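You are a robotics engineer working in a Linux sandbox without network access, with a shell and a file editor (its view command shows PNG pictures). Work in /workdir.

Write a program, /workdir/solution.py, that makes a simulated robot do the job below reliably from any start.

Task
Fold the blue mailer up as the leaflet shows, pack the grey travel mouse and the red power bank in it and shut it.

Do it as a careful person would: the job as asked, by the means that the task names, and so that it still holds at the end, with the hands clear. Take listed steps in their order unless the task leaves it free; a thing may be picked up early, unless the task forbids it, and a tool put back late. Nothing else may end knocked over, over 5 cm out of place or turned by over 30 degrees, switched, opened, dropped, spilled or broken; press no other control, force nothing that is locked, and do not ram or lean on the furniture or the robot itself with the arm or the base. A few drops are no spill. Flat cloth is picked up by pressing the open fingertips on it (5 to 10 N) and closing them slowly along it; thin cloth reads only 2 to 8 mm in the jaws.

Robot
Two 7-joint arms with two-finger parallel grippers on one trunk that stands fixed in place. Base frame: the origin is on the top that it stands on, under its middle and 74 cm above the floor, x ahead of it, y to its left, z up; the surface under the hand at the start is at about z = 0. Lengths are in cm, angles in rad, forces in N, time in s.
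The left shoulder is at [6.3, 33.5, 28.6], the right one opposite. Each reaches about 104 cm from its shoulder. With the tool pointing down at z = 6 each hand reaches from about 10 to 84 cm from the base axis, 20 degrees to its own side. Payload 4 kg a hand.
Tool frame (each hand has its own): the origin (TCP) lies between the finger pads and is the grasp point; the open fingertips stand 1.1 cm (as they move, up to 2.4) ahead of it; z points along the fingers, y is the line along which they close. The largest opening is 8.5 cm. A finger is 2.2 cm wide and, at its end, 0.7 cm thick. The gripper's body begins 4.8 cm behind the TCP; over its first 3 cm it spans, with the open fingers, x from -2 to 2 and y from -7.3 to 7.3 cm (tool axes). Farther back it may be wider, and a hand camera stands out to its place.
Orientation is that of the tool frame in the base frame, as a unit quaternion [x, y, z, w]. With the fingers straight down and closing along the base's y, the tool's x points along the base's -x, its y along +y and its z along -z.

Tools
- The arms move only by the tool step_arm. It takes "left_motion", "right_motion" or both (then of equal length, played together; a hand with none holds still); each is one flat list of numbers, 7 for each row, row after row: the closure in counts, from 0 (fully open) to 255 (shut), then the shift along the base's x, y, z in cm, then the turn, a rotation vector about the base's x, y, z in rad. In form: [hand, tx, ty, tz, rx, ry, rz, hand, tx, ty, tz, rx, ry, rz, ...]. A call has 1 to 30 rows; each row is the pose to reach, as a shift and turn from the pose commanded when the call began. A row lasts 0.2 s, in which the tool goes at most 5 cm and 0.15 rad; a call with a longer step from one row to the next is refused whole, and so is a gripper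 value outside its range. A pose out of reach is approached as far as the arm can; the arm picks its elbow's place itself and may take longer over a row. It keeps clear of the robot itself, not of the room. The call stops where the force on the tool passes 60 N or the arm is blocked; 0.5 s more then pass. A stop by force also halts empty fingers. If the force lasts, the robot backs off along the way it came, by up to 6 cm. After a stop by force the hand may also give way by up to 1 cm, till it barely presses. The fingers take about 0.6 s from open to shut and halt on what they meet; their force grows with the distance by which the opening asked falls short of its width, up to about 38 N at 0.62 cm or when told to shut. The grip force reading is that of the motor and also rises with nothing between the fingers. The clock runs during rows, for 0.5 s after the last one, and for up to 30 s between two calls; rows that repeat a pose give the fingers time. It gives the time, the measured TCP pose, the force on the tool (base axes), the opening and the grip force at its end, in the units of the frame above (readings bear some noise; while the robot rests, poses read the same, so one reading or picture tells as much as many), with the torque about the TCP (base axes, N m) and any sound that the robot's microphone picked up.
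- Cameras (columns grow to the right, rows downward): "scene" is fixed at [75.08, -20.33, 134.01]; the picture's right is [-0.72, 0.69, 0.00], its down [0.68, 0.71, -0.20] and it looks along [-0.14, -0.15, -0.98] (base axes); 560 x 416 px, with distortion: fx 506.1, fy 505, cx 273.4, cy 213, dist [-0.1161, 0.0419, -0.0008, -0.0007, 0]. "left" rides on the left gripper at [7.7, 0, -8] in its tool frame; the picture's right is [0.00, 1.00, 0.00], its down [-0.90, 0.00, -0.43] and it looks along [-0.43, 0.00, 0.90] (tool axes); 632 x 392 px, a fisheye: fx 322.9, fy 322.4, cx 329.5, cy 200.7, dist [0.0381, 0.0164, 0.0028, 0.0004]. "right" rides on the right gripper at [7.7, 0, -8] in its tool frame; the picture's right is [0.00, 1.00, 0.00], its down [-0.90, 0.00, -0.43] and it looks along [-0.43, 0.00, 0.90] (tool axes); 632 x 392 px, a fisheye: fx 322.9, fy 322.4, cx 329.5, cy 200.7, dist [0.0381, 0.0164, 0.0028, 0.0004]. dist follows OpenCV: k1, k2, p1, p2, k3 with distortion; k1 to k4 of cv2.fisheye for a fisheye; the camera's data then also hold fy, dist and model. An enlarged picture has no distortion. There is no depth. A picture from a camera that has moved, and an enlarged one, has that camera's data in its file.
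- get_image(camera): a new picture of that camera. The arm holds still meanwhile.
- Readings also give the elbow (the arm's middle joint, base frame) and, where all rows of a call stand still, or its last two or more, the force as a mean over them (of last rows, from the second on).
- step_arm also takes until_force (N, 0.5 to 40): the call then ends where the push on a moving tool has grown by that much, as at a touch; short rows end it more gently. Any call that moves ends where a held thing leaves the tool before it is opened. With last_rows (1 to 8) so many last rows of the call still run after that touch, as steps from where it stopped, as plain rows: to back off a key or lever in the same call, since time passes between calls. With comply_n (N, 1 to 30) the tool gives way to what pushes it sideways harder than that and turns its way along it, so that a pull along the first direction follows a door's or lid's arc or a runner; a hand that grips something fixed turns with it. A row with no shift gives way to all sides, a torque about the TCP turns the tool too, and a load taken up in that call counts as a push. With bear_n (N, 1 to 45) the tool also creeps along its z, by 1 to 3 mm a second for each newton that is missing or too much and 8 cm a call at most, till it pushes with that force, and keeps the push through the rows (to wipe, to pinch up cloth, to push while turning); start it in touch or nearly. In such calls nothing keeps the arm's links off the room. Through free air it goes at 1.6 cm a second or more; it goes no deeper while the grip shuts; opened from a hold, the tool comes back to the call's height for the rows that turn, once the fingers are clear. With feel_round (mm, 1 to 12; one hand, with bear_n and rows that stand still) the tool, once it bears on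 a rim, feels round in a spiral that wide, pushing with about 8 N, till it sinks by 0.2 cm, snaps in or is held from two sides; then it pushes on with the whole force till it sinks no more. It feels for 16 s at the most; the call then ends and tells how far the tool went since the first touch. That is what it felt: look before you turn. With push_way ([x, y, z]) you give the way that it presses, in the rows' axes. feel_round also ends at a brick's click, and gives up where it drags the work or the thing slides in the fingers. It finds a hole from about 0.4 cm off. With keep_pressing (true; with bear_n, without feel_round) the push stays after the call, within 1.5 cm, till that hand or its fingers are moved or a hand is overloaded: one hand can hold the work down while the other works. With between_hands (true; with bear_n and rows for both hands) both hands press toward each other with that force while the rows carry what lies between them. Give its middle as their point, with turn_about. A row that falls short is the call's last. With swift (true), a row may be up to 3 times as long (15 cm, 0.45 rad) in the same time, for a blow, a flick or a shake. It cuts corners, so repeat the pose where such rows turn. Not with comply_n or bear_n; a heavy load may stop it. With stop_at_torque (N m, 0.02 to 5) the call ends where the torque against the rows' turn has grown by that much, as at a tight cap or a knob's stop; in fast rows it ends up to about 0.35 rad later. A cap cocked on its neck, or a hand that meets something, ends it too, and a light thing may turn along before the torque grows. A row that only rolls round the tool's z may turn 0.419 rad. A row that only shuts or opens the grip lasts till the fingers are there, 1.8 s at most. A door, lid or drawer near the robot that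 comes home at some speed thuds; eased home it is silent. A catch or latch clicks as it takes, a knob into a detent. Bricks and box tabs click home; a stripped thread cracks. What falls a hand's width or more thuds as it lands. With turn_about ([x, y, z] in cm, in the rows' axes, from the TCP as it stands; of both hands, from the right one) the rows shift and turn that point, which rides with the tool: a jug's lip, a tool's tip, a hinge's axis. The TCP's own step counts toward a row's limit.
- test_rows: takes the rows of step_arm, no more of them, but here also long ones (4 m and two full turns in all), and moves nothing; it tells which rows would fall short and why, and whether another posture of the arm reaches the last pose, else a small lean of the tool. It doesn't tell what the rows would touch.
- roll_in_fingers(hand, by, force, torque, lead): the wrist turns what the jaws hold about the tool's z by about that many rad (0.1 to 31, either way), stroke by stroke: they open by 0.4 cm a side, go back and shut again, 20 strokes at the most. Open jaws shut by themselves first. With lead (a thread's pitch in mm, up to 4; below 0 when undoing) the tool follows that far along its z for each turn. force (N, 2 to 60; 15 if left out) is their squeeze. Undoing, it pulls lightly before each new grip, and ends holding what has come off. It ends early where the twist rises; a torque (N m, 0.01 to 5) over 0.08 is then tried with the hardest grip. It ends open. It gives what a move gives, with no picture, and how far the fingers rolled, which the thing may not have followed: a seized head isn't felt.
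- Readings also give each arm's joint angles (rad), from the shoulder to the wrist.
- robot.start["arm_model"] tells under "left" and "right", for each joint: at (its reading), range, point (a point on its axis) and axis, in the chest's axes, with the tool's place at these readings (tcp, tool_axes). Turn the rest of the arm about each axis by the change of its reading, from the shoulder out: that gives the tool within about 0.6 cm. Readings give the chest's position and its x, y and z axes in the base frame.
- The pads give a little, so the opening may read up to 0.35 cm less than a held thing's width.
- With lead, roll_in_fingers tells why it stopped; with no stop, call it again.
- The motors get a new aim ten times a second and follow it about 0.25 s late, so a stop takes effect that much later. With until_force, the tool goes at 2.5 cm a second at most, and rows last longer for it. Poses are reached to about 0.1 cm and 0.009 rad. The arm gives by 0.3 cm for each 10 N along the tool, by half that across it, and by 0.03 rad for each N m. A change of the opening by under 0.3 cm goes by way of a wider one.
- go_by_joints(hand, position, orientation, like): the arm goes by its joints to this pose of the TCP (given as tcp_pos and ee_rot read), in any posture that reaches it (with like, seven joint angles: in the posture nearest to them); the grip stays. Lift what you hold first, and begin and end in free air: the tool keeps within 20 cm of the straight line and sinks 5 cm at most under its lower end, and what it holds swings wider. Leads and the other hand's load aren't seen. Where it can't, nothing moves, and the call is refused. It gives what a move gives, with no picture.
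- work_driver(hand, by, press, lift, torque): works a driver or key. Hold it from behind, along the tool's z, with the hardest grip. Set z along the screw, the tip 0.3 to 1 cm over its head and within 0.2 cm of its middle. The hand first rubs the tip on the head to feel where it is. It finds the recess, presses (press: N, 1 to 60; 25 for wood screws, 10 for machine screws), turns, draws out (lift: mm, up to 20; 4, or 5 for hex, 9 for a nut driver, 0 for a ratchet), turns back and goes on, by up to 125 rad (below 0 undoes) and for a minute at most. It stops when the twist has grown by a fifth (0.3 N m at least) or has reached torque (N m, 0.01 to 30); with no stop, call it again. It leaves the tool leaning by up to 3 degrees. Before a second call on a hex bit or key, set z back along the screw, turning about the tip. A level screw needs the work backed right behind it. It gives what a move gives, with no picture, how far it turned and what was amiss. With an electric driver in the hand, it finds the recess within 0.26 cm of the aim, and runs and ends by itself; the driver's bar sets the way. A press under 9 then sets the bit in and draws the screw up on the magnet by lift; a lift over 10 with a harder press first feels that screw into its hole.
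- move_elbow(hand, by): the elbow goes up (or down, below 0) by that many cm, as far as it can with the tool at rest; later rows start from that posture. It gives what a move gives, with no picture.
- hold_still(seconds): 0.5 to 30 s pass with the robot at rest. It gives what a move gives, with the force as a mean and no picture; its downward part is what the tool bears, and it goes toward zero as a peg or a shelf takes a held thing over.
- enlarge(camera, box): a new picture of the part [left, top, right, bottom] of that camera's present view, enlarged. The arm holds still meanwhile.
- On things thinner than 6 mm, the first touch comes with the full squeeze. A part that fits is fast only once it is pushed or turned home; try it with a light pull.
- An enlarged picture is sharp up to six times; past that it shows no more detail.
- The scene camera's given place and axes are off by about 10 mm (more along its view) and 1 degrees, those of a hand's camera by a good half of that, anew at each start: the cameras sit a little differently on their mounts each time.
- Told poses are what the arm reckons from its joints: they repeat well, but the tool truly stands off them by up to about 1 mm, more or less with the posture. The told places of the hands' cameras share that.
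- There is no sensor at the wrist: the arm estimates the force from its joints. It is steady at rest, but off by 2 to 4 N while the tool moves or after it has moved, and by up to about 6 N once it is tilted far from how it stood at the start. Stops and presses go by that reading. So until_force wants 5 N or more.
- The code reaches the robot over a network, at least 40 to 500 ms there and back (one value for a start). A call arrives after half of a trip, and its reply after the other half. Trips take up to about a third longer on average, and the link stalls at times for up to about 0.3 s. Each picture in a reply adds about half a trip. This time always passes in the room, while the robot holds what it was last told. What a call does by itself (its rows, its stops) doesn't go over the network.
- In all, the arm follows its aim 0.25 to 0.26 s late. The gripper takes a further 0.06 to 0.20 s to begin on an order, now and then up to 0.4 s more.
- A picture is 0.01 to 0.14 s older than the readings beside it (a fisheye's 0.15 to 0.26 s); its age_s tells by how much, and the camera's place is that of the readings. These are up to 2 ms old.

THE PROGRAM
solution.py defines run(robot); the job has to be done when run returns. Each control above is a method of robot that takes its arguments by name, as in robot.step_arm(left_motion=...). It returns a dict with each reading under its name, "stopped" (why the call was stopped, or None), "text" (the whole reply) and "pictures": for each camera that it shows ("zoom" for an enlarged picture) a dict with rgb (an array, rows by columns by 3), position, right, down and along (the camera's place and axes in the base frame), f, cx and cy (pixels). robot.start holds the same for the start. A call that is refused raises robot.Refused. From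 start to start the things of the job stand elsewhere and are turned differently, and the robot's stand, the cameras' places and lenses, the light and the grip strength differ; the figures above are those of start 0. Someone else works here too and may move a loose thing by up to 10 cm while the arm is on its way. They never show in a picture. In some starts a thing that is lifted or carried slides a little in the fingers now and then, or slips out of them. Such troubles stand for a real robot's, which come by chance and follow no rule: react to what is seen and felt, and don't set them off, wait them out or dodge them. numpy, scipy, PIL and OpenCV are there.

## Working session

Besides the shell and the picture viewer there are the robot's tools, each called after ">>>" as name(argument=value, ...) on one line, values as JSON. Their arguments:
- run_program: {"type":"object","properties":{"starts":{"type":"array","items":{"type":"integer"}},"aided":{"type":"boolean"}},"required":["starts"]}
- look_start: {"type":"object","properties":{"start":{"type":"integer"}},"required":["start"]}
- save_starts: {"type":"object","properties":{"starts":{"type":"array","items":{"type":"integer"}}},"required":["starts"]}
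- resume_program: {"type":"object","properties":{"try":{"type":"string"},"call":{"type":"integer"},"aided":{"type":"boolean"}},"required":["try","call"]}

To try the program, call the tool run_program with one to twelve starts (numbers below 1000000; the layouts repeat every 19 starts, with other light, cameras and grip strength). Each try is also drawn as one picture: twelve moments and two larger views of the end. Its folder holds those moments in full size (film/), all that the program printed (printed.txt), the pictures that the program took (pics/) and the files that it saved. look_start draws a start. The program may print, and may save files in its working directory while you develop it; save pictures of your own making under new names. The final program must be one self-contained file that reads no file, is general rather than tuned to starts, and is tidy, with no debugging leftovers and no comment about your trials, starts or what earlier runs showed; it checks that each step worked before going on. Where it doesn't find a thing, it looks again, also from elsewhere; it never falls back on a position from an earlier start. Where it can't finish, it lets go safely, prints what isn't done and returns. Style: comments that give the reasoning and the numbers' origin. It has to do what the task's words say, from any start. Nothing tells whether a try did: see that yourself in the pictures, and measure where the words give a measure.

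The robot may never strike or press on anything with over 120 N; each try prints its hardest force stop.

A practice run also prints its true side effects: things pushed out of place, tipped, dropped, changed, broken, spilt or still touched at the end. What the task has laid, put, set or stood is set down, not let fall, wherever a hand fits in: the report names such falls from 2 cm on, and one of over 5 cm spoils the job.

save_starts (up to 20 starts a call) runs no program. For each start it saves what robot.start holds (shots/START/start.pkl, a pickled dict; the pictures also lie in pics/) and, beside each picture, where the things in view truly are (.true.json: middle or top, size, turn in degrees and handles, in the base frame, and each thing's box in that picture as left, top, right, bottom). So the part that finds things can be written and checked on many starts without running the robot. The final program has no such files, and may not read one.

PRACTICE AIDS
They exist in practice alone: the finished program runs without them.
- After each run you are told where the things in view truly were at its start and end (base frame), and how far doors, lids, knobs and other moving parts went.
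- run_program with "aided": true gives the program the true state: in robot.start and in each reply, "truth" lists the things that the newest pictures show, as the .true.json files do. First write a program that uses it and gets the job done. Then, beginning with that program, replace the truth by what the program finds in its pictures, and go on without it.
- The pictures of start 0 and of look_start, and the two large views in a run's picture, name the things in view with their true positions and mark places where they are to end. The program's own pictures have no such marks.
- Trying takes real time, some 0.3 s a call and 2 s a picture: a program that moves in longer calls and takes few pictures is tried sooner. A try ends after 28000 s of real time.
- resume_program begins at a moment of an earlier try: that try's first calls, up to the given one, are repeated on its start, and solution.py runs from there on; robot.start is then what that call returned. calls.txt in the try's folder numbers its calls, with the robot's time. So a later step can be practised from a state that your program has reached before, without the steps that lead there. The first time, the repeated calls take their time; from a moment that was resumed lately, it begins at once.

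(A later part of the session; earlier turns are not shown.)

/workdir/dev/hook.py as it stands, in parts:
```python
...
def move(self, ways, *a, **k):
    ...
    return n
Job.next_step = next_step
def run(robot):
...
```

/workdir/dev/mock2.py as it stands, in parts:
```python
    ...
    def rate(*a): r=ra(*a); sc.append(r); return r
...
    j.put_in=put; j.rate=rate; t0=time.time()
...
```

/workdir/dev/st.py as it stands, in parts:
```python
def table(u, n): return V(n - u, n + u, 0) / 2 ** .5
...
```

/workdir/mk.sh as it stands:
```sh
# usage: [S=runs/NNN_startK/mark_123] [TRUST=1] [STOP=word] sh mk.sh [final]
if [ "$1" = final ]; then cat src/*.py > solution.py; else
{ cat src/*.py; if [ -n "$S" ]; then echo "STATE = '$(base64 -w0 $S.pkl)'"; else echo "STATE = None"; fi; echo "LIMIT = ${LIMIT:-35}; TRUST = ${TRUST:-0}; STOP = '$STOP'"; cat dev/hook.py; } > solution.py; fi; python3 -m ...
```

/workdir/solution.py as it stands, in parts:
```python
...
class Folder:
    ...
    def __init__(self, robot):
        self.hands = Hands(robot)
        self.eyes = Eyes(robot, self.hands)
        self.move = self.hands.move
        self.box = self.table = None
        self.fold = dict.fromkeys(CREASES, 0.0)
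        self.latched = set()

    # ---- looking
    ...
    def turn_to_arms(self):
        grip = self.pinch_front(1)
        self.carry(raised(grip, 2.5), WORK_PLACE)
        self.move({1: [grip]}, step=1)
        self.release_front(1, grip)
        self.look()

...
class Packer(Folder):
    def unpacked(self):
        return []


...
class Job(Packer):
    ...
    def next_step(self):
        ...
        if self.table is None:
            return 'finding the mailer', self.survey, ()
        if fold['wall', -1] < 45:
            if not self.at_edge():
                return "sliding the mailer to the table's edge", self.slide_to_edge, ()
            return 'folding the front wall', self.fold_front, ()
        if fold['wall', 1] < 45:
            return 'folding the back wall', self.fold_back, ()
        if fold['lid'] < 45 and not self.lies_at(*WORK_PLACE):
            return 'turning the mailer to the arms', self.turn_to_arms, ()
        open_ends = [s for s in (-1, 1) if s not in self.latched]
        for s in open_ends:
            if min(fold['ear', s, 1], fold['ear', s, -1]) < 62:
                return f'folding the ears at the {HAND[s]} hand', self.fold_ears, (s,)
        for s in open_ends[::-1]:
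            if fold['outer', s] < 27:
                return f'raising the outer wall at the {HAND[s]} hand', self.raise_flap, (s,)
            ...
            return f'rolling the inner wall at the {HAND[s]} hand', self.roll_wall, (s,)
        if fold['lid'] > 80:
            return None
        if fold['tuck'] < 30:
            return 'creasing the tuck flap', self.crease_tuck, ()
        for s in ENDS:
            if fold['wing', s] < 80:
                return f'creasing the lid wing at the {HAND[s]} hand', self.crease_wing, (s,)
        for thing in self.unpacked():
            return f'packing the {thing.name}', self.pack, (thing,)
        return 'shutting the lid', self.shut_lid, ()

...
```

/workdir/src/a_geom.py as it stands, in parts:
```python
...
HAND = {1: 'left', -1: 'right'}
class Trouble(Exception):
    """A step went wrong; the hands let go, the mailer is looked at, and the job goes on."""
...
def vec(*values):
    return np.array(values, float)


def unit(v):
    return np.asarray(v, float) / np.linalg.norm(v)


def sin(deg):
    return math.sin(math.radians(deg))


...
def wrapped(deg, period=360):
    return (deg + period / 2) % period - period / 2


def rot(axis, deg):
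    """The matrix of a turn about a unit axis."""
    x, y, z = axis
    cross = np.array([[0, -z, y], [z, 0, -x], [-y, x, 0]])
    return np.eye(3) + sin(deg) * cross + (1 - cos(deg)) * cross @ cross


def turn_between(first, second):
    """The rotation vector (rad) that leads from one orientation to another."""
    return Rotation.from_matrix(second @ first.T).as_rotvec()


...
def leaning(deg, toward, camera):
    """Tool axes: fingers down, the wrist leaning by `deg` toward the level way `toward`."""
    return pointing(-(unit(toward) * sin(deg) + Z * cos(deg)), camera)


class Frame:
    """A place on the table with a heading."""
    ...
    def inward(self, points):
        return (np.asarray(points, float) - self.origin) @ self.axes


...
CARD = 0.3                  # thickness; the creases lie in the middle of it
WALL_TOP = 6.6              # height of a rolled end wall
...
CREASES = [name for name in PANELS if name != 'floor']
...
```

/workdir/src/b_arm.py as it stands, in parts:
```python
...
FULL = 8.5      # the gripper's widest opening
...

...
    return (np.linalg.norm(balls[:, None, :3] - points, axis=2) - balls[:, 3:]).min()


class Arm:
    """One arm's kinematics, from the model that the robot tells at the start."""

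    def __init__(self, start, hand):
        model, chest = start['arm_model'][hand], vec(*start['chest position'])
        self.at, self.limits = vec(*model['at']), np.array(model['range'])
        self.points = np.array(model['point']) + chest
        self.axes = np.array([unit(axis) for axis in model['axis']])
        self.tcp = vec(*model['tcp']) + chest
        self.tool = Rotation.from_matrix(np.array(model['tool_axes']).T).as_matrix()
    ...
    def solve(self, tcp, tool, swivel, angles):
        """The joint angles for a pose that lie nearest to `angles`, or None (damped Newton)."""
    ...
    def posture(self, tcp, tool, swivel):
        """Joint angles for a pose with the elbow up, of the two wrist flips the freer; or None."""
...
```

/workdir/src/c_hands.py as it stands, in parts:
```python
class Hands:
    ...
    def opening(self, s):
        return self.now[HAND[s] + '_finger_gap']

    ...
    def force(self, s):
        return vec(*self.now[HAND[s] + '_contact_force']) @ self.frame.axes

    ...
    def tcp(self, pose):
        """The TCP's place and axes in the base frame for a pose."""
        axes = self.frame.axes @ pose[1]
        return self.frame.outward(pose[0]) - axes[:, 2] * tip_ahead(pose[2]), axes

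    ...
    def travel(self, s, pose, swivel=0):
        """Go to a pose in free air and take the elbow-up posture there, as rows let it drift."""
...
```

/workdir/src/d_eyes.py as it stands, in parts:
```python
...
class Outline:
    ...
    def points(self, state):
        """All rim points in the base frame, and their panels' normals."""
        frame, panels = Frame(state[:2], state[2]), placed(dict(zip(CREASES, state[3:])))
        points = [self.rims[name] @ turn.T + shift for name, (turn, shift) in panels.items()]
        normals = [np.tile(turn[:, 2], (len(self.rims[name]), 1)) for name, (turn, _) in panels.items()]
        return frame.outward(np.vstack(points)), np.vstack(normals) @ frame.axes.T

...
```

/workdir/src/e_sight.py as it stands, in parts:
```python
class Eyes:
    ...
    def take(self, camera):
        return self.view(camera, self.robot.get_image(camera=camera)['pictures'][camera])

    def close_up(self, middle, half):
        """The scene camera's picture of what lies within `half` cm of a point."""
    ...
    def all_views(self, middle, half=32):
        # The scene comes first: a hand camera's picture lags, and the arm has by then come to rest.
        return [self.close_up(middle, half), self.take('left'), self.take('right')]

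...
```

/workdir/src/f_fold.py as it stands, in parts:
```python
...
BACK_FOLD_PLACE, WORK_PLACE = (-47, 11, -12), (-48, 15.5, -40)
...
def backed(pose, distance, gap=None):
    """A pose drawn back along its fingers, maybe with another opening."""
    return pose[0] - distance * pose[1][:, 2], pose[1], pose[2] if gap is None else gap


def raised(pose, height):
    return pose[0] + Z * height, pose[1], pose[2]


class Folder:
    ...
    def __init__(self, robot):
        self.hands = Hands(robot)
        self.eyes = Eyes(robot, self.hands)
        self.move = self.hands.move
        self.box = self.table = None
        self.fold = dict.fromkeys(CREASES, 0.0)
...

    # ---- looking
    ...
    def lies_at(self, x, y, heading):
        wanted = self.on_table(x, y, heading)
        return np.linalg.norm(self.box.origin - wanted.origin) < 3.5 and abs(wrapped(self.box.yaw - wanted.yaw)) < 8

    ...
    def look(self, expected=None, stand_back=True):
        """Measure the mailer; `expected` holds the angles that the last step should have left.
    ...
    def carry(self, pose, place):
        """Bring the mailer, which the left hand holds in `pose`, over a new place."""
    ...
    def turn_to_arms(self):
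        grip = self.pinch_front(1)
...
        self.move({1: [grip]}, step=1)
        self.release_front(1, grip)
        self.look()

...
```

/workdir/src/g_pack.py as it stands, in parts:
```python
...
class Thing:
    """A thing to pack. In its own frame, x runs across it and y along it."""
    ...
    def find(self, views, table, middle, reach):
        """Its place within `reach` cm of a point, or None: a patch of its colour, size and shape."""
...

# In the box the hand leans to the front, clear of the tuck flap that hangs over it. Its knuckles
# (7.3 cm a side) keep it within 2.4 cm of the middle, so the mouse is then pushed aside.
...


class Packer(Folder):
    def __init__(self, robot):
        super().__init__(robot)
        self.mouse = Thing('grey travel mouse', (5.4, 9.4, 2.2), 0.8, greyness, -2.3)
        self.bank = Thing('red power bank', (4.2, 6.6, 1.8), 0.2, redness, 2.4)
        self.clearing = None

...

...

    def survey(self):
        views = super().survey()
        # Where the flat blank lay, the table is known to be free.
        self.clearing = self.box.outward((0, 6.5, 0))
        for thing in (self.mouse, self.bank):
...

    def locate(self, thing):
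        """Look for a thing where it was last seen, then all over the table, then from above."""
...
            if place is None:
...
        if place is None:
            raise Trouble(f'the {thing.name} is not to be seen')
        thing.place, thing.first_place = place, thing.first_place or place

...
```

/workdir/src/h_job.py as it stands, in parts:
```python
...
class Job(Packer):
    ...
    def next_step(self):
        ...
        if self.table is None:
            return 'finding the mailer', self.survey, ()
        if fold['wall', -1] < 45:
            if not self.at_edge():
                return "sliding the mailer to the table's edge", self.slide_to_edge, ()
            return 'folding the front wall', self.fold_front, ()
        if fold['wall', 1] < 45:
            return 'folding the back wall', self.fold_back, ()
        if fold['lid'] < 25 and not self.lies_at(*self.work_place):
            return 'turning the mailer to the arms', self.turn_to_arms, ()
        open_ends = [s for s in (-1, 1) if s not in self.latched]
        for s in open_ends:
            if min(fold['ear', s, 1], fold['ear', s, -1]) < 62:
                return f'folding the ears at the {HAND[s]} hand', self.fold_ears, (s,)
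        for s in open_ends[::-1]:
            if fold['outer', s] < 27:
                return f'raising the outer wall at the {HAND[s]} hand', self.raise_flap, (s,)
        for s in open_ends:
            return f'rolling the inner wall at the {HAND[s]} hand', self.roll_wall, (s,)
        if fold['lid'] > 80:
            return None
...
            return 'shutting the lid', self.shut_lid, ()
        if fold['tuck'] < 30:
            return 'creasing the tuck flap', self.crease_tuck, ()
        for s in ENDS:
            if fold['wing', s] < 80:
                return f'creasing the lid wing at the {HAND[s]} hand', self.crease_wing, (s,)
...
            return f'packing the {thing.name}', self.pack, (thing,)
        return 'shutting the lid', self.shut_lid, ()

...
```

```bash
cd /workdir; python3 - <<'EOF'
def sub(p,*pairs):
    s=open(p).read()
    for a,b in pairs:
        assert a in s,(p,a); s=s.replace(a,b)
    open(p,'w').write(s)
s=open('src/g_pack.py').read()
head=s[:s.index("# In the box the hand leans")]
open('src/g_pack.py','w').write(head+'''# In the box the hand leans to the front, clear of the tuck flap that hangs over it. Its knuckles
# (7.3 cm a side) keep it within 2.4 cm of the middle, so the mouse is then pushed aside.
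# Things are carried low, so that one that slips out has no height to fall from.
PACK_LEAN, GRIP_HEIGHT, CARRY_HEIGHT = 25, 0.7, 2.0
PACKER = -1     # leaning like that, only the right arm reaches into the box
ASIDE_PLACE = (-54, 11.5, -38)      # for the box, where it stands in the way of a thing


class Packer(Folder):
    def __init__(self, robot):
        super().__init__(robot)
        self.mouse = Thing('grey travel mouse', (5.4, 9.4, 2.2), 0.8, greyness, -2.3)
        self.bank = Thing('red power bank', (4.2, 6.6, 1.8), 0.2, redness, 2.4)
        self.clearing = None

    def lead(self, way, **options):
        self.move({PACKER: way}, **options)

    # ---- finding

    def survey(self):
        views = super().survey()
        # Where the flat blank lay, the table is known to be free.
        self.clearing = self.box.outward((0, 6.5, 0))
        for thing in (self.mouse, self.bank):
            thing.place = thing.first_place = thing.find(views, self.table, self.clearing, 48)

    def locate(self, thing):
        """Look for a thing where it was last seen, then all over the table, then from above."""
        eyes, last = self.eyes, self.clearing if thing.place is None else thing.place.origin
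        place = (thing.find(eyes.all_views(last, 20), self.table, last, 14)
                 or thing.find([eyes.take(camera) for camera in eyes.fixes], self.table, self.clearing, 48))
        for along in (-18, 6):
            if place is None:
                above = self.box.inward(self.clearing + self.table.axes @ vec(along, 8, 33))
                self.reach_over((above, leaning(0, X, -Y), FULL), 0)
                place = thing.find([eyes.take(HAND[PACKER]), eyes.take('scene')], self.table, self.clearing, 48)
        if place is None:
            raise Trouble(f'the {thing.name} is not to be seen')
        thing.place, thing.first_place = place, thing.first_place or place

    def still_there(self, thing):
        """Look again from close by. False if the thing has been moved since the way was planned."""
        before = thing.place
        views = [self.eyes.close_up(before.origin, 20), self.eyes.take(HAND[PACKER])]
        place = thing.find(views, self.table, before.origin, 14)
        if place is None:
            raise Trouble(f'the {thing.name} is no longer to be seen')
        turned = wrapped(place.yaw - before.yaw, 180)
        thing.place = Frame(place.origin, before.yaw + turned)
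        return np.linalg.norm(place.origin - before.origin) < 2 and abs(turned) < 20

    def in_box(self, thing):
        x, y, _ = self.box.inward(thing.place.origin)
        return abs(x) < 7.5 and abs(y) < 4

    # ---- planning

    def box_points(self):
        """Points all over the box and its upright lid, in the base frame."""
        walls = [(x, y, z) for x in range(-10, 11, 2) for y in (-6, 6) for z in (2, 6)]
        lid = [(x, 6, z) for x in range(-8, 9, 4) for z in (10, 14)]
        state = np.r_[self.box.origin[:2], self.box.yaw, [self.fold[name] for name in CREASES]]
        return np.vstack([self.eyes.outline.points(state)[0][::2], self.box.outward(walls + lid)])

    def rate(self, way):
        """How good a way is (below 0: not to be taken), and the elbow's swivel to start it with."""
        arm, box, best = self.hands.arms[PACKER], self.box_points(), (-99, 0)
        poses = way[:1] + [(a[0] + (b[0] - a[0]) * t, Rotation.from_rotvec(turn_between(a[1], b[1]) * t).as_matrix()
                            @ a[1], b[2]) for a, b in zip(way, way[1:]) for t in (1 / 3, 2 / 3, 1)]
        # Farther back than the things lay, the leaflet may stand; it leans back by 0.3 cm a cm.
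        back = 3 + max(self.table.inward(thing.first_place.origin)[1]
                       for thing in (self.mouse, self.bank) if thing.first_place)
        for swivel in (0, 25):
            angles, room, clear, beyond = arm.posture(*self.hands.tcp(way[0]), swivel), 25, 4, 0
            for pose in poses:
                angles = None if angles is None else arm.solve(*self.hands.tcp(pose), swivel, angles)
                if angles is None:
                    break
                balls = arm.balls(angles, pose[2])
                low = balls[balls[:, 2] < 22]
                room, clear = min(room, arm.room(angles)), min(clear, distance(balls, box))
                beyond = np.max(self.table.inward(low[:, :3])[:, 1] + low[:, 3] - 0.3 * low[:, 2] - back, initial=beyond)
            else:
                score = min(room - 4, 4 * (clear - 1))
                best = max(best, (score if score < 0 else 40 + score + room / 3 - 3 * beyond - swivel / 10, swivel))
        return best

    def fetching(self, thing, quarter, lean, roll):
        """The way from above a thing, low round the box's end, to where it is lifted over the wall.

        `quarter` picks the side of the thing that the camera is on; `roll` the way round the hand turns.
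        """
        heading = thing.place.yaw - self.box.yaw + 90 * quarter
        camera, width = rot(Z, heading) @ -Y, thing.size[quarter % 2]
        middle, axes = self.box.inward(thing.place.origin), leaning(lean, camera, camera)
        tip = middle + Z * (GRIP_HEIGHT + 0.7 * abs(sin(lean))) + 0.5 * axes[:, 2] * (1, 1, 0)
        # Asked for 0.8 cm less than the width, the fingers squeeze with their full force.
        wide, tight = min(FULL, width + 2.4), width - 0.8
        way = [(tip + 9 * Z, axes, wide), (tip, axes, wide), (tip + CARRY_HEIGHT * Z, axes, tight)]
        stops = [vec(-21, max(13, middle[1] - 5), 0)] if middle[1] > 6 and middle[0] > -21 else []
        stops += [vec(-22, 3, 0)] if middle[1] > 3 else []
        stops += [vec(-21, -5.5, 0)]
        turn = wrapped(-heading) + 360 * roll
        for stop, share in zip(stops, np.linspace(0, 1, len(stops) + 1)[1:]):
            camera = rot(Z, heading + share * turn) @ -Y
            way.append((stop + Z * (tip[2] + CARRY_HEIGHT), leaning(lean, camera, camera), tight))
        return way

    def plan_fetch(self, thing):
        """The best grasp, as the swivel and the arguments of `fetching`; None if there is none."""
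        plans = []
        # The mouse is too long to be gripped by its ends.
        for quarter in range(0, 4, 1 if thing.size[1] < FULL - 1.5 else 2):
            heading = wrapped(thing.place.yaw - self.box.yaw + 90 * quarter)
            for lean in (PACK_LEAN, 12, 0, -12, 40, -25):
                for roll in (0, int(np.sign(heading))) if abs(heading) > 100 else (0,):
                    score, swivel = self.rate(self.fetching(thing, quarter, lean, roll))
                    # Better are a lean that needn't change in the box, and a grip on the long sides.
                    if score > 0:
                        plans.append((score - abs(PACK_LEAN - lean) / 3 - 4 * (quarter % 2), swivel, quarter, lean, roll))
        return max(plans)[1:] if plans else None

    # ---- moving

    def reach_over(self, pose, swivel):
        """Go to a pose beside the box, at a height of 30 cm if the lid is near the way."""
        tip, axes, _ = self.hands.pose(PACKER)
        line = np.vstack([np.linspace(tip, pose[0], 12) + Z * up for up in (0, 10)])
        if distance(np.c_[self.box.outward(line), np.full(24, 10)], self.box_points()) > 0:
            self.lead([(tip, axes, pose[2])])
            self.hands.travel(PACKER, pose, swivel)
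        else:
            self.lead([(vec(*tip[:2], 30), axes, pose[2])])
            self.hands.travel(PACKER, (vec(*pose[0][:2], 27), pose[1], pose[2]), swivel)
            self.lead([pose])

    def draw_out(self, thing, goal):
        """Other gear stands too close to the mouse for the jaws: a fingertip laid on its far slope
        slides it out onto the free table, as one moves a mouse."""
        def way():
            start, end = self.box.inward(thing.place.origin), self.box.inward(goal)
            toward = unit(end - start)
            axes = leaning(40, toward, -toward)
            # The fingertips' low edge goes 1 cm beyond its middle and 0.1 cm into its back.
            touch = start - toward + Z * (thing.size[2] - 0.1) + 1.1 * axes[:, 0]
            drawn = touch + end - start
            return [(touch + 5 * toward + 11 * Z, axes, 0), (touch + 1.5 * Z, axes, 0), (touch, axes, 0),
                    (drawn, axes, 0), (drawn + 9 * Z, axes, 0)]

        score, swivel = self.rate(way())
        while score < 0:
            if np.linalg.norm(goal - thing.place.origin) < 7:
                raise Trouble(f'there is no room to slide the {thing.name} out')
            goal = goal + 2 * unit(thing.place.origin - goal)
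            score, swivel = self.rate(way())
        self.reach_over(way()[0], swivel)
        if self.still_there(thing):
            _, over, touch, drawn, clear = way()
            self.lead([over])
            self.lead([touch], step=0.4)
            self.lead([drawn], step=1)
            self.lead([clear])
            thing.place = Frame(goal, thing.place.yaw)

    def check_hold(self, thing, tight):
        if not 0.25 < self.hands.opening(PACKER) - tight < 1.3:
            raise Trouble(f'the {thing.name} is not in the fingers')

    def put_in(self, thing, quarter, lean, roll):
        over, down, lifted, *round_box = self.fetching(thing, quarter, lean, roll)
        axes, tight = leaning(PACK_LEAN, -Y, -Y), lifted[2]
        self.lead([over, raised(down, 3)])
        self.lead([down, backed(down, 0, tight), backed(down, 0, tight)], step=1.5)
        self.check_hold(thing, tight)
        # Leaning otherwise than it was picked up with, the thing hangs aslant by this much.
        droop = thing.size[1 - quarter % 2] / 2 * abs(sin(PACK_LEAN - lean))
        seat, high = vec(thing.slot, 0.3, CARD + down[0][2]), WALL_TOP + down[0][2] + droop + 1.2
        try:
            self.lead([lifted] + round_box, carrying=True)
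            self.check_hold(thing, tight)
            # It crosses the end wall at the front, ahead of the lid's wing.
            self.lead([(vec(-17, -5.5, high), axes, tight), (vec(thing.slot, -5.5, high), axes, tight),
                       (vec(thing.slot, 0, high), axes, tight), (seat + Z * (droop + 1), axes, tight)],
                      step=2.5, carrying=True)
            self.check_hold(thing, tight)
        finally:
            thing.place = Frame(self.box.outward(self.hands.pose(PACKER, measured=True)[0]))
        # Its low end meets the floor first, and it swivels level between the pads.
        loose = tight + 1.6
        self.lead([(seat, axes, tight)], step=0.4)
        self.lead([(seat, axes, loose), (seat, axes, loose), (seat + vec(0, -1, 3.5), axes, loose)], step=1.5)
        if thing is self.mouse:
            self.lead([(vec(2.6, -0.7, 4.5), axes, 0), (vec(2.6, 0.5, 1.2), axes, 0)], step=2)
            self.lead([(vec(-1.2, 0.5, 1.2), axes, 0), (vec(0, -0.7, 4.5), axes, 0)], step=1)
        gap = self.hands.gap[PACKER]
        self.lead([(vec(0, -3.5, 10), axes, gap), (vec(-12, -8, 18), axes, gap)])
        self.look()

    def pack(self, thing):
        """Do what the thing, as it is now seen, needs next."""
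        self.locate(thing)
        outward = unit(self.clearing - thing.first_place.origin)
        if self.in_box(thing):
            thing.packed, self.work_place = True, WORK_PLACE
        elif thing is self.mouse and (thing.place.origin - thing.first_place.origin) @ outward < 6:
            self.draw_out(thing, thing.first_place.origin + 12 * outward)
        else:
            plan = self.plan_fetch(thing)
            if plan is None:
                self.work_place = ASIDE_PLACE
                raise Trouble(f'the hand does not get at the {thing.name}')
            self.reach_over(self.fetching(thing, *plan[1:])[0], plan[0])
            if self.still_there(thing):
                self.put_in(thing, *plan[1:])
            else:
                self.lead([raised(self.hands.pose(PACKER), 12)])


''')
sub('src/b_arm.py',("class Arm:\n",'''def distance(balls, points):
    return (np.linalg.norm(balls[:, None, :3] - points, axis=2) - balls[:, 3:]).min()


class Arm:
'''))
sub('src/f_fold.py',("        self.latched = set()\n","        self.latched, self.work_place = set(), WORK_PLACE\n"),("self.carry(raised(grip, 2.5), WORK_PLACE)","self.carry(raised(grip, 2.5), self.work_place)"))
sub('src/h_job.py',("self.lies_at(*WORK_PLACE)","self.lies_at(*self.work_place)"),
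("        if fold['lid'] > 25 and not self.unpacked():","        unpacked = [thing for thing in (self.mouse, self.bank) if not thing.packed]\n        if fold['lid'] > 25 and not unpacked:"),("for thing in self.unpacked():","for thing in unpacked:"))
sub('dev/mock2.py',("def put(thing,s,way,lean):","def put(thing,q,lean,roll):"),("out.append('%s lean%d sc%.0f n%d'%(HAND[s][0],lean,max(sc)[0],sum(x[0]>0 for x in sc))); j.hands.opening=lambda s:way[2][2]+.75; pi(thing,s,way,lean)","out.append('q%d lean%d n%d'%(q,lean,sum(x[0]>0 for x in sc))); pi(thing,q,lean,roll)"))
EOF
cd dev; timeout 400 python3 mock2.py; cd ..; LIMIT=30 sh mk.sh
```

```text
0 | q2 lean25 n18 | q1 lean25 n5 | 5s
1 | q2 lean25 n17 | q2 lean25 n4 | 4s
2 | q2 lean25 n17 | q0 lean-12 n2 [r -27 <lambda>:0]| 5s
3 | q2 lean25 n17 | q3 lean25 n4 | 4s
4 | q2 lean25 n15 | q3 lean0 n3 [r 6 lead:1]| 4s
5 | q2 lean25 n12 | q2 lean25 n5 | 3s
6 | q2 lean25 n11 | q2 lean25 n6 | 4s
7 | q0 lean25 n18 | q3 lean25 n4 | 4s
8 | q2 lean25 n11 | q3 lean25 n4 | 4s
9 | q0 lean25 n17 | q3 lean25 n5 | 3s
10 | q0 lean25 n5 | q2 lean25 n10 | 3s
11 | q0 lean25 n18 | q2 lean-12 n2 | 4s
12 | q2 lean25 n17 | q3 lean12 n5 [r 6 lead:1]| 6s
13 | q2 lean25 n16 | q3 lean40 n2 | 4s
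14 | q2 lean25 n18 | q2 lean-12 n2 | 4s
15 | q0 lean25 n5 | q0 lean-12 n3 | 4s
16 | q2 lean25 n17 | q0 lean-12 n3 | 5s
17 | q2 lean25 n17 | q0 lean12 n4 [r 8 lead:1]| 5s
18 | q2 lean25 n18 | q3 lean25 n5 | 5s
```

```bash
cd /workdir; sed -i 's/^Job.next_step = next_step$/Job.next_step = next_step; Job.TRIES, Job.TROUBLES = 2, 1/' dev/hook.py; LIMIT=28 sh mk.sh
```

```text
(no output)
```

>>> run_program(starts=[2,7], aided=true)

```text
start 2: the program ran to its end; ended at 316 s after 140 calls; force stops 0; side effects: none; picture: runs/056_start2/film.png
truly, at the start (base frame, cm): blue mailer middle [58.8, -30.5, 0.2], turned 165.0 degrees; grey travel mouse middle [57.6, -68.4, 1.1], turned -164.0 degrees; blue mailer inside top [58.7, -30.9, 0.3], turned 165.0 degrees; red power bank middle [29.9, -32.5, 0.9], turned 162.0 degrees; leaflet middle [31.4, -67.6, 13.3], turned 138.0 degrees; blue mailer tuck flap middle [51.9, -56.1, 0.2], turned to -0.0 degrees (shut 90.0, open 0.0); blue mailer lid middle [54.1, -47.9, 0.2], turned to -0.0 degrees (shut 90.0, open 0.0); blue mailer right lid wing middle [43.5, -45.1, 0.2], turned to 0.0 degrees (shut 90.0, open 0.0); blue mailer right front ear middle [49.4, -18.8, 0.2], turned to -0.0 degrees (shut 90.0, open 0.0); blue mailer left lid wing middle [64.8, -50.8, 0.2], turned to 0.0 degrees (shut 90.0, open 0.0); blue mailer right inner wall middle [39.5, -25.4, 0.2], turned to 0.0 degrees (shut 90.0, open 0.0); blue mailer back wall middle [56.4, -39.3, 0.2], turned to -0.0 degrees (shut 90.0, open 0.0); blue mailer right wall top middle [42.9, -26.2, 0.2], turned to 0.0 degrees (shut 90.0, open 0.0); dishcloth middle [15.9, 5.5, 1.6], its own corners [[14.9, -0.6, 0.2], [6.7, 1.9, 0.1],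 [20.9, 16.9, 0.1], [30.6, 0.1, 0.1]], 33% lying open; blue mailer right back ear middle [44.8, -36.0, 0.2], turned to 0.0 degrees (shut 90.0, open 0.0); blue mailer right outer wall middle [46.2, -27.2, 0.2], turned to -0.0 degrees (shut 90.0, open 0.0)
truly, at the end (base frame, cm): blue mailer middle [42.1, -24.1, 0.2], turned 97.0 degrees; grey travel mouse middle [57.6, -68.4, 1.1], turned -164.0 degrees; blue mailer inside top [41.7, -24.2, 0.3], turned 97.0 degrees; red power bank middle [29.9, -32.5, 0.9], turned 162.0 degrees; blue mailer right inner wall middle [40.0, -6.8, 6.8], turned to 1.2 degrees (shut 90.0, open 0.0); blue mailer left front ear middle [48.6, -33.4, 4.1], turned to 80.6 degrees (shut 90.0, open 0.0); blue mailer right wall top middle [40.3, -9.3, 4.5], turned to 1.1 degrees (shut 90.0, open 0.0); blue mailer left lid wing middle [32.5, -36.4, 11.2], turned to 0.1 degrees (shut 90.0, open 0.0); blue mailer right front ear middle [46.3, -13.8, 4.1], turned to 84.2 degrees (shut 90.0, open 0.0); blue mailer left inner wall middle [44.3, -43.9, 0.3], turned to 0.8 degrees (shut 90.0, open 0.0); blue mailer left back ear middle [38.4, -34.4, 4.0], turned to 84.5 degrees (shut 90.0, open 0.0); blue mailer left wall top middle [44.0, -40.5, 0.2], turned to 0.8 degrees (shut 90.0, open 0.0); blue mailer right outer wall middle [40.6, -12.0, 2.2], turned to 40.2 degrees (shut 90.0, open 0.0); blue mailer left outer wall middle [43.6, -37.1, 0.2], turned to 0.0 degrees (shut 90.0, open 0.0); blue mailer right lid wing middle [29.9, -14.4, 11.2], turned to 0.0 degrees (shut 90.0, open 0.0); blue mailer right back ear middle [36.1, -14.8, 4.0], turned to 80.0 degrees (shut 90.0, open 0.0)
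truly, parts that move: blue mailer tuck flap turns from 90 (shut) to 0 (open) degrees: -0 at the start, -0 to 0.1 on the way, 0.1 at the end; blue mailer lid turns from 90 (shut) to 0 (open) degrees: -0 at the start, -0.1 to 8 on the way, -0.1 at the end; blue mailer right lid wing turns from 90 (shut) to 0 (open) degrees: 0 at the start, 0 to 0 on the way, 0 at the end; blue mailer right front ear turns from 90 (shut) to 0 (open) degrees: -0 at the start, -21 to 165.6 on the way, 84.2 at the end; blue mailer left lid wing turns from 90 (shut) to 0 (open) degrees: 0 at the start, 0 to 0.2 on the way, 0.1 at the end; blue mailer right inner wall turns from 90 (shut) to 0 (open) degrees: 0 at the start, 0 to 6.2 on the way, 1.2 at the end; blue mailer back wall turns from 90 (shut) to 0 (open) degrees: -0 at the start, -0.3 to 144.4 on the way, 65.5 at the end; blue mailer right wall top turns from 90 (shut) to 0 (open) degrees: 0 at the start, 0 to 6.9 on the way, 1.1 at the end
Not done: turning the mailer to the arms, and the steps after it.

start 7: the program ran to its end; ended at 384 s after 179 calls; force stops 0; side effects: none; picture: runs/056_start7/film.png
truly, at the start (base frame, cm): blue mailer middle [57.3, -35.4, 0.2], turned 106.0 degrees; grey travel mouse middle [59.1, -65.5, 1.1], turned 164.0 degrees; blue mailer inside top [57.0, -35.5, 0.3], turned 106.0 degrees; red power bank middle [27.9, -25.2, 0.9], turned 38.0 degrees; leaflet middle [26.6, -62.5, 13.3], turned 131.0 degrees; blue mailer right inner wall middle [51.9, -16.3, 0.2], turned to 0.0 degrees (shut 90.0, open 0.0); blue mailer left lid wing middle [43.1, -51.0, 0.2], turned to 0.0 degrees (shut 90.0, open 0.0); blue mailer left back ear middle [52.1, -49.5, 0.2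], turned to 0.0 degrees (shut 90.0, open 0.0); blue mailer right wall top middle [52.8, -19.6, 0.2], turned to 0.0 degrees (shut 90.0, open 0.0); blue mailer left inner wall middle [62.8, -54.6, 0.2], turned to 0.0 degrees (shut 90.0, open 0.0); blue mailer left wall top middle [61.9, -51.3, 0.2], turned to 0.0 degrees (shut 90.0, open 0.0); blue mailer right outer wall middle [53.8, -22.9, 0.2], turned to -0.0 degrees (shut 90.0, open 0.0); blue mailer right front ear middle [62.6, -21.3, 0.2], turned to -0.0 degrees (shut 90.0, open 0.0); blue mailer left outer wall middle [60.9, -47.9, 0.2], turned to -0.0 degrees (shut 90.0, open 0.0); blue mailer right back ear middle [45.4, -26.2, 0.2], turned to 0.0 degrees (shut 90.0, open 0.0); blue mailer lid middle [40.1, -40.3, 0.2], turned to -0.0 degrees (shut 90.0, open 0.0)
truly, at the end (base frame, cm): blue mailer middle [46.1, -22.4, 0.2], turned 92.0 degrees; grey travel mouse middle [59.1, -65.5, 1.1], turned 164.0 degrees; blue mailer inside top [45.7, -22.4, 0.3], turned 92.0 degrees; blue mailer right inner wall middle [45.5, -5.1, 6.9], turned to 1.4 degrees (shut 90.0, open 0.0); blue mailer left lid wing middle [39.0, -33.7, 12.2], turned to -1.4 degrees (shut 90.0, open 0.0); blue mailer right lid wing middle [38.3, -11.6, 12.2], turned to 0.0 degrees (shut 90.0, open 0.0); blue mailer left wall top middle [46.4, -31.9, 6.5], turned to 78.3 degrees (shut 90.0, open 0.0); blue mailer right wall top middle [45.6, -7.5, 4.5], turned to 1.3 degrees (shut 90.0, open 0.0); blue mailer left outer wall middle [46.4, -32.2, 3.3], turned to 89.6 degrees (shut 90.0, open 0.0); blue mailer left front ear middle [49.7, -31.8, 3.2], turned to 89.5 degrees (shut 90.0, open 0.0); blue mailer left inner wall middle [46.4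, -31.5, 3.5], turned to 100.9 degrees (shut 90.0, open 0.0); blue mailer right front ear middle [49.0, -12.6, 3.2], turned to 85.7 degrees (shut 90.0, open 0.0); blue mailer tuck flap middle [37.6, -22.7, 20.6], turned to 0.1 degrees (shut 90.0, open 0.0); blue mailer right outer wall middle [45.6, -10.2, 2.2], turned to 40.8 degrees (shut 90.0, open 0.0); blue mailer left back ear middle [42.8, -32.0, 3.5], turned to 89.6 degrees (shut 90.0, open 0.0); blue mailer right back ear middle [42.1, -12.7, 3.5], turned to 82.8 degrees (shut 90.0, open 0.0)
truly, parts that move: blue mailer right inner wall turns from 90 (shut) to 0 (open) degrees: 0 at the start, 0 to 6.1 on the way, 1.4 at the end; blue mailer left lid wing turns from 90 (shut) to 0 (open) degrees: 0 at the start, -7.8 to 0 on the way, -1.4 at the end; blue mailer left back ear turns from 90 (shut) to 0 (open) degrees: 0 at the start, -17.2 to 167.1 on the way, 89.6 at the end; blue mailer right wall top turns from 90 (shut) to 0 (open) degrees: 0 at the start, 0 to 6.8 on the way, 1.3 at the end; blue mailer left inner wall turns from 90 (shut) to 0 (open) degrees: 0 at the start, -0.1 to 110.6 on the way, 100.9 at the end; blue mailer left wall top turns from 90 (shut) to 0 (open) degrees: 0 at the start, 0 to 92.1 on the way, 78.3 at the end; blue mailer right outer wall turns from 90 (shut) to 0 (open) degrees: -0 at the start, -0.1 to 89.6 on the way, 40.8 at the end; blue mailer right front ear turns from 90 (shut) to 0 (open) degrees: -0 at the start, -25.5 to 161.9 on the way, 85.7 at the end
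Not done: rolling the inner wall at the right hand, and the steps after it.
```

```bash
cd /workdir; for d in runs/056* runs/057*; do echo $d; ls -l --time-style=full-iso $d/mark_000.pkl $d/log.txt | awk '{print $7,$9}'; grep "^STEP\|^LOOK\|^survey\|^FIND\|>>" $d/log.txt | cut -c1-170; done
```

```text
runs/056_start2
00:11:18.835872096 runs/056_start2/log.txt
23:59:34.242662191 runs/056_start2/mark_000.pkl
STEP call 0 t0 elbow 0: finding the mailer
FIND 9 grey travel mouse 1.2s 57.3,-68.2 y12 true 57.6,-68.4,1.1 y-164 t0
FIND 9 red power bank 1.2s 30.1,-32.2 y72 true 29.9,-32.5,0.9 y252 t0
survey err -0.09,0.04 -0.4 edge ('23.3,23.0,0.0', np.float64(134.6)) {'scene': '-0.75,0.38,-1.42,1.03,0.28,-0.86', 'left': '0.42,0.27,0.02,-0.28,-0.06,0.75', 'right': '0.
STEP call 9 t16 elbow -13: sliding the mailer to the table's edge
LOOK 17 [[181, 181], [174, 174], [150, 150]] 0.2s err -0.05,0.00 y-0.4 
STEP call 17 t34 elbow -15: folding the front wall
    >> right hand out of reach, approached as far as the arm can: row 1
LOOK 31 [[178, 173], [159, 152], [151, 141]] 0.3s err -0.05,-0.00 y-0.4 rfe -0/-8 lfe 0/-8
STEP call 31 t62 elbow -12: folding the back wall
LOOK 44 [[153, 76], [37, 10], [99, 32]] 0.9s NOT SEEN
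LOOK 54 [[175, 163], [182, 146], [194, 160]] 0.2s err -0.15,-0.22 y-0.9 rfe -0/-8 lfe 0/-8
STEP call 54 t113 elbow -12: turning the mailer to the arms
LOOK 63 [[191, 183], [187, 152], [185, 162]] 0.3s err -0.10,-0.24 y-1.0 rfe -0/-8 lfe 0/-8
STEP call 63 t132 elbow -8: folding the ears at the right hand
LOOK 76 [[204, 197], [168, 143], [195, 176]] 0.6s err -0.07,-0.28 y-0.2 rfe -0/-8
STEP call 76 t166 elbow -12: folding the ears at the left hand
    >> stopped in row 3 (right hand): the held thing left the tool; the commanded pose is now the measured one
LOOK 90 [[209, 204], [178, 157], [179, 167]] 0.5s err -0.10,-0.19 y-0.3 lbe 89/85
STEP call 90 t203 elbow -11: raising the outer wall at the left hand
    >> right hand out of reach, approached as far as the arm can: row 1
LOOK 104 [[211, 208], [171, 159], [182, 165]] 0.4s err -0.06,-0.08 y-0.8 lbe 89/84 lfe 86/82
STEP call 104 t234 elbow -12: raising the outer wall at the right hand
    >> left hand out of reach, approached as far as the arm can: row 12 (row 12: joint 4 at its end (1 is at the shoulder); short by 0.5 cm and 0.035 rad)
LOOK 118 [[202, 199], [161, 151], [166, 150]] 0.5s err -0.03,-0.10 y-0.6 lbe 89/84 lfe 87/81
STEP call 118 t268 elbow -20: turning the mailer to the arms
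    >> left hand out of reach, approached as far as the arm can: row 7 (row 7: joint 4 at its end (1 is at the shoulder); short by 1.1 cm and 0.0 rad)
LOOK 127 [[213, 210], [172, 160], [184, 168]] 0.3s err -0.02,-0.15 y-0.6 rbe 84/80 lbe 89/84 lfe 89/81
STEP call 127 t285 elbow -12: raising the outer wall at the right hand
    >> left hand out of reach, approached as far as the arm can: row 12 (row 12: joint 4 at its end (1 is at the shoulder); short by 0.8 cm and 0.052 rad)
    >> left hand out of reach, approached as far as the arm can: row 7 (row 7: joint 4 at its end (1 is at the shoulder); short by 1.1 cm and 0.0 rad)
LOOK 140 [[208, 203], [160, 150], [159, 141]] 0.4s err -0.05,-0.10 y-0.8 rfe 89/84 lfe 89/81
STEP call 140 t316 elbow -20: turning the mailer to the arms
runs/056_start7
00:15:14.169401450 runs/056_start7/log.txt
23:59:34.243852144 runs/056_start7/mark_000.pkl
STEP call 0 t0 elbow 0: finding the mailer
FIND 9 grey travel mouse 1.1s 58.6,-65.1 y165 true 59.1,-65.5,1.1 y164 t0
FIND 9 red power bank 1.0s 28.1,-25.1 y126 true 27.9,-25.2,0.9 y128 t0
survey err 0.08,0.02 -0.5 edge ('23.6,23.2,0.0', np.float64(134.5)) {'scene': '-1.42,0.23,-1.76,0.18,-0.17,0.19', 'left': '-0.00,-0.17,1.39,-0.07,-0.82,0.23', 'right': '-
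STEP call 9 t14 elbow -18: sliding the mailer to the table's edge
LOOK 18 [[221, 221], [159, 156], [157, 149]] 0.3s err 0.07,0.12 y-0.6 
STEP call 18 t37 elbow -16: folding the front wall
    >> right hand out of reach, approached as far as the arm can: row 1
LOOK 33 [[236, 215], [148, 135], [161, 145]] 0.3s err 0.07,0.04 y-0.5 rfe 0/-10 lfe -0/-10
STEP call 33 t64 elbow -12: folding the back wall
LOOK 46 [[115, 104], [37, 10], [79, 33]] 0.7s NOT SEEN
LOOK 56 [[163, 135], [183, 166], [194, 160]] 0.4s err 0.05,0.06 y-0.1 rbe -0/-5 rfe 0/-9 lfe -0/-9
STEP call 56 t114 elbow -12: turning the mailer to the arms
LOOK 65 [[192, 175], [182, 158], [194, 157]] 0.2s err 0.02,0.09 y-0.8 rbe -1/-5 rfe 0/-9 lfe -0/-9
STEP call 65 t131 elbow -9: folding the ears at the right hand
LOOK 78 [[190, 172], [169, 153], [197, 170]] 0.6s err 0.02,0.01 y-0.1 rbe -1/-5 rfe 0/-9
STEP call 78 t165 elbow -13: folding the ears at the left hand
    >> stopped in row 3 (right hand): the held thing left the tool; the commanded pose is now the measured one
LOOK 92 [[186, 178], [178, 170], [178, 156]] 0.3s err 0.03,0.02 y-0.1 
STEP call 92 t202 elbow -12: raising the outer wall at the left hand
LOOK 105 [[185, 172], [167, 163], [182, 160]] 0.5s err 0.00,0.07 y-0.6 lfe 83/79
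STEP call 105 t229 elbow -9: raising the outer wall at the right hand
LOOK 118 [[184, 169], [176, 168], [175, 153]] 0.5s err -0.02,0.12 y-0.1 lbe 93/85 lfe 84/79
STEP call 118 t257 elbow -17: rolling the inner wall at the right hand
LOOK 125 [[147, 143], [24, 16], [161, 146]] 0.6s err 0.08,0.12 y-0.1 rbe 92/86 lbe 93/85 lfe 84/79 low 37/42
    >> stopped in row 10 (right hand): the held thing left the tool; the commanded pose is now the measured one
LOOK 143 [[159, 151], [187, 127], [170, 123]] 1.1s err 0.05,0.06 y-0.1 fw 102/92 bw 75/91 rbe 87/83 rfe 90/84 lbe 92/85 lwt 42/54 liw 44/32
STEP call 143 t313 elbow -17: rolling the inner wall at the right hand
LOOK 150 [[119, 117], [22, 13], [125, 120]] 0.7s err 0.08,0.07 y-0.6 rbe 91/83 rfe 95/86 lbe 92/85 liw 45/32
LOOK 166 [[180, 166], [185, 126], [183, 142]] 0.5s err 0.13,0.08 y-1.0 rbe 87/82 rfe 94/84 low 95/90 lwt 37/76 liw 45/103
STEP call 166 t355 elbow -15: raising the outer wall at the left hand
LOOK 179 [[171, 159], [203, 174], [218, 194]] 0.5s err 0.12,0.13 y-0.5 fw 81/89 rbe 88/83 rfe 94/86 lfe 85/90 low 95/90 lwt 39/78 liw 45/101
STEP call 179 t384 elbow -5: rolling the inner wall at the right hand
runs/057*ls: cannot access 'runs/057*/mark_000.pkl': No such file or directory
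ls: cannot access 'runs/057*/log.txt': No such file or directory
grep: runs/057*/log.txt: No such file or directory
```

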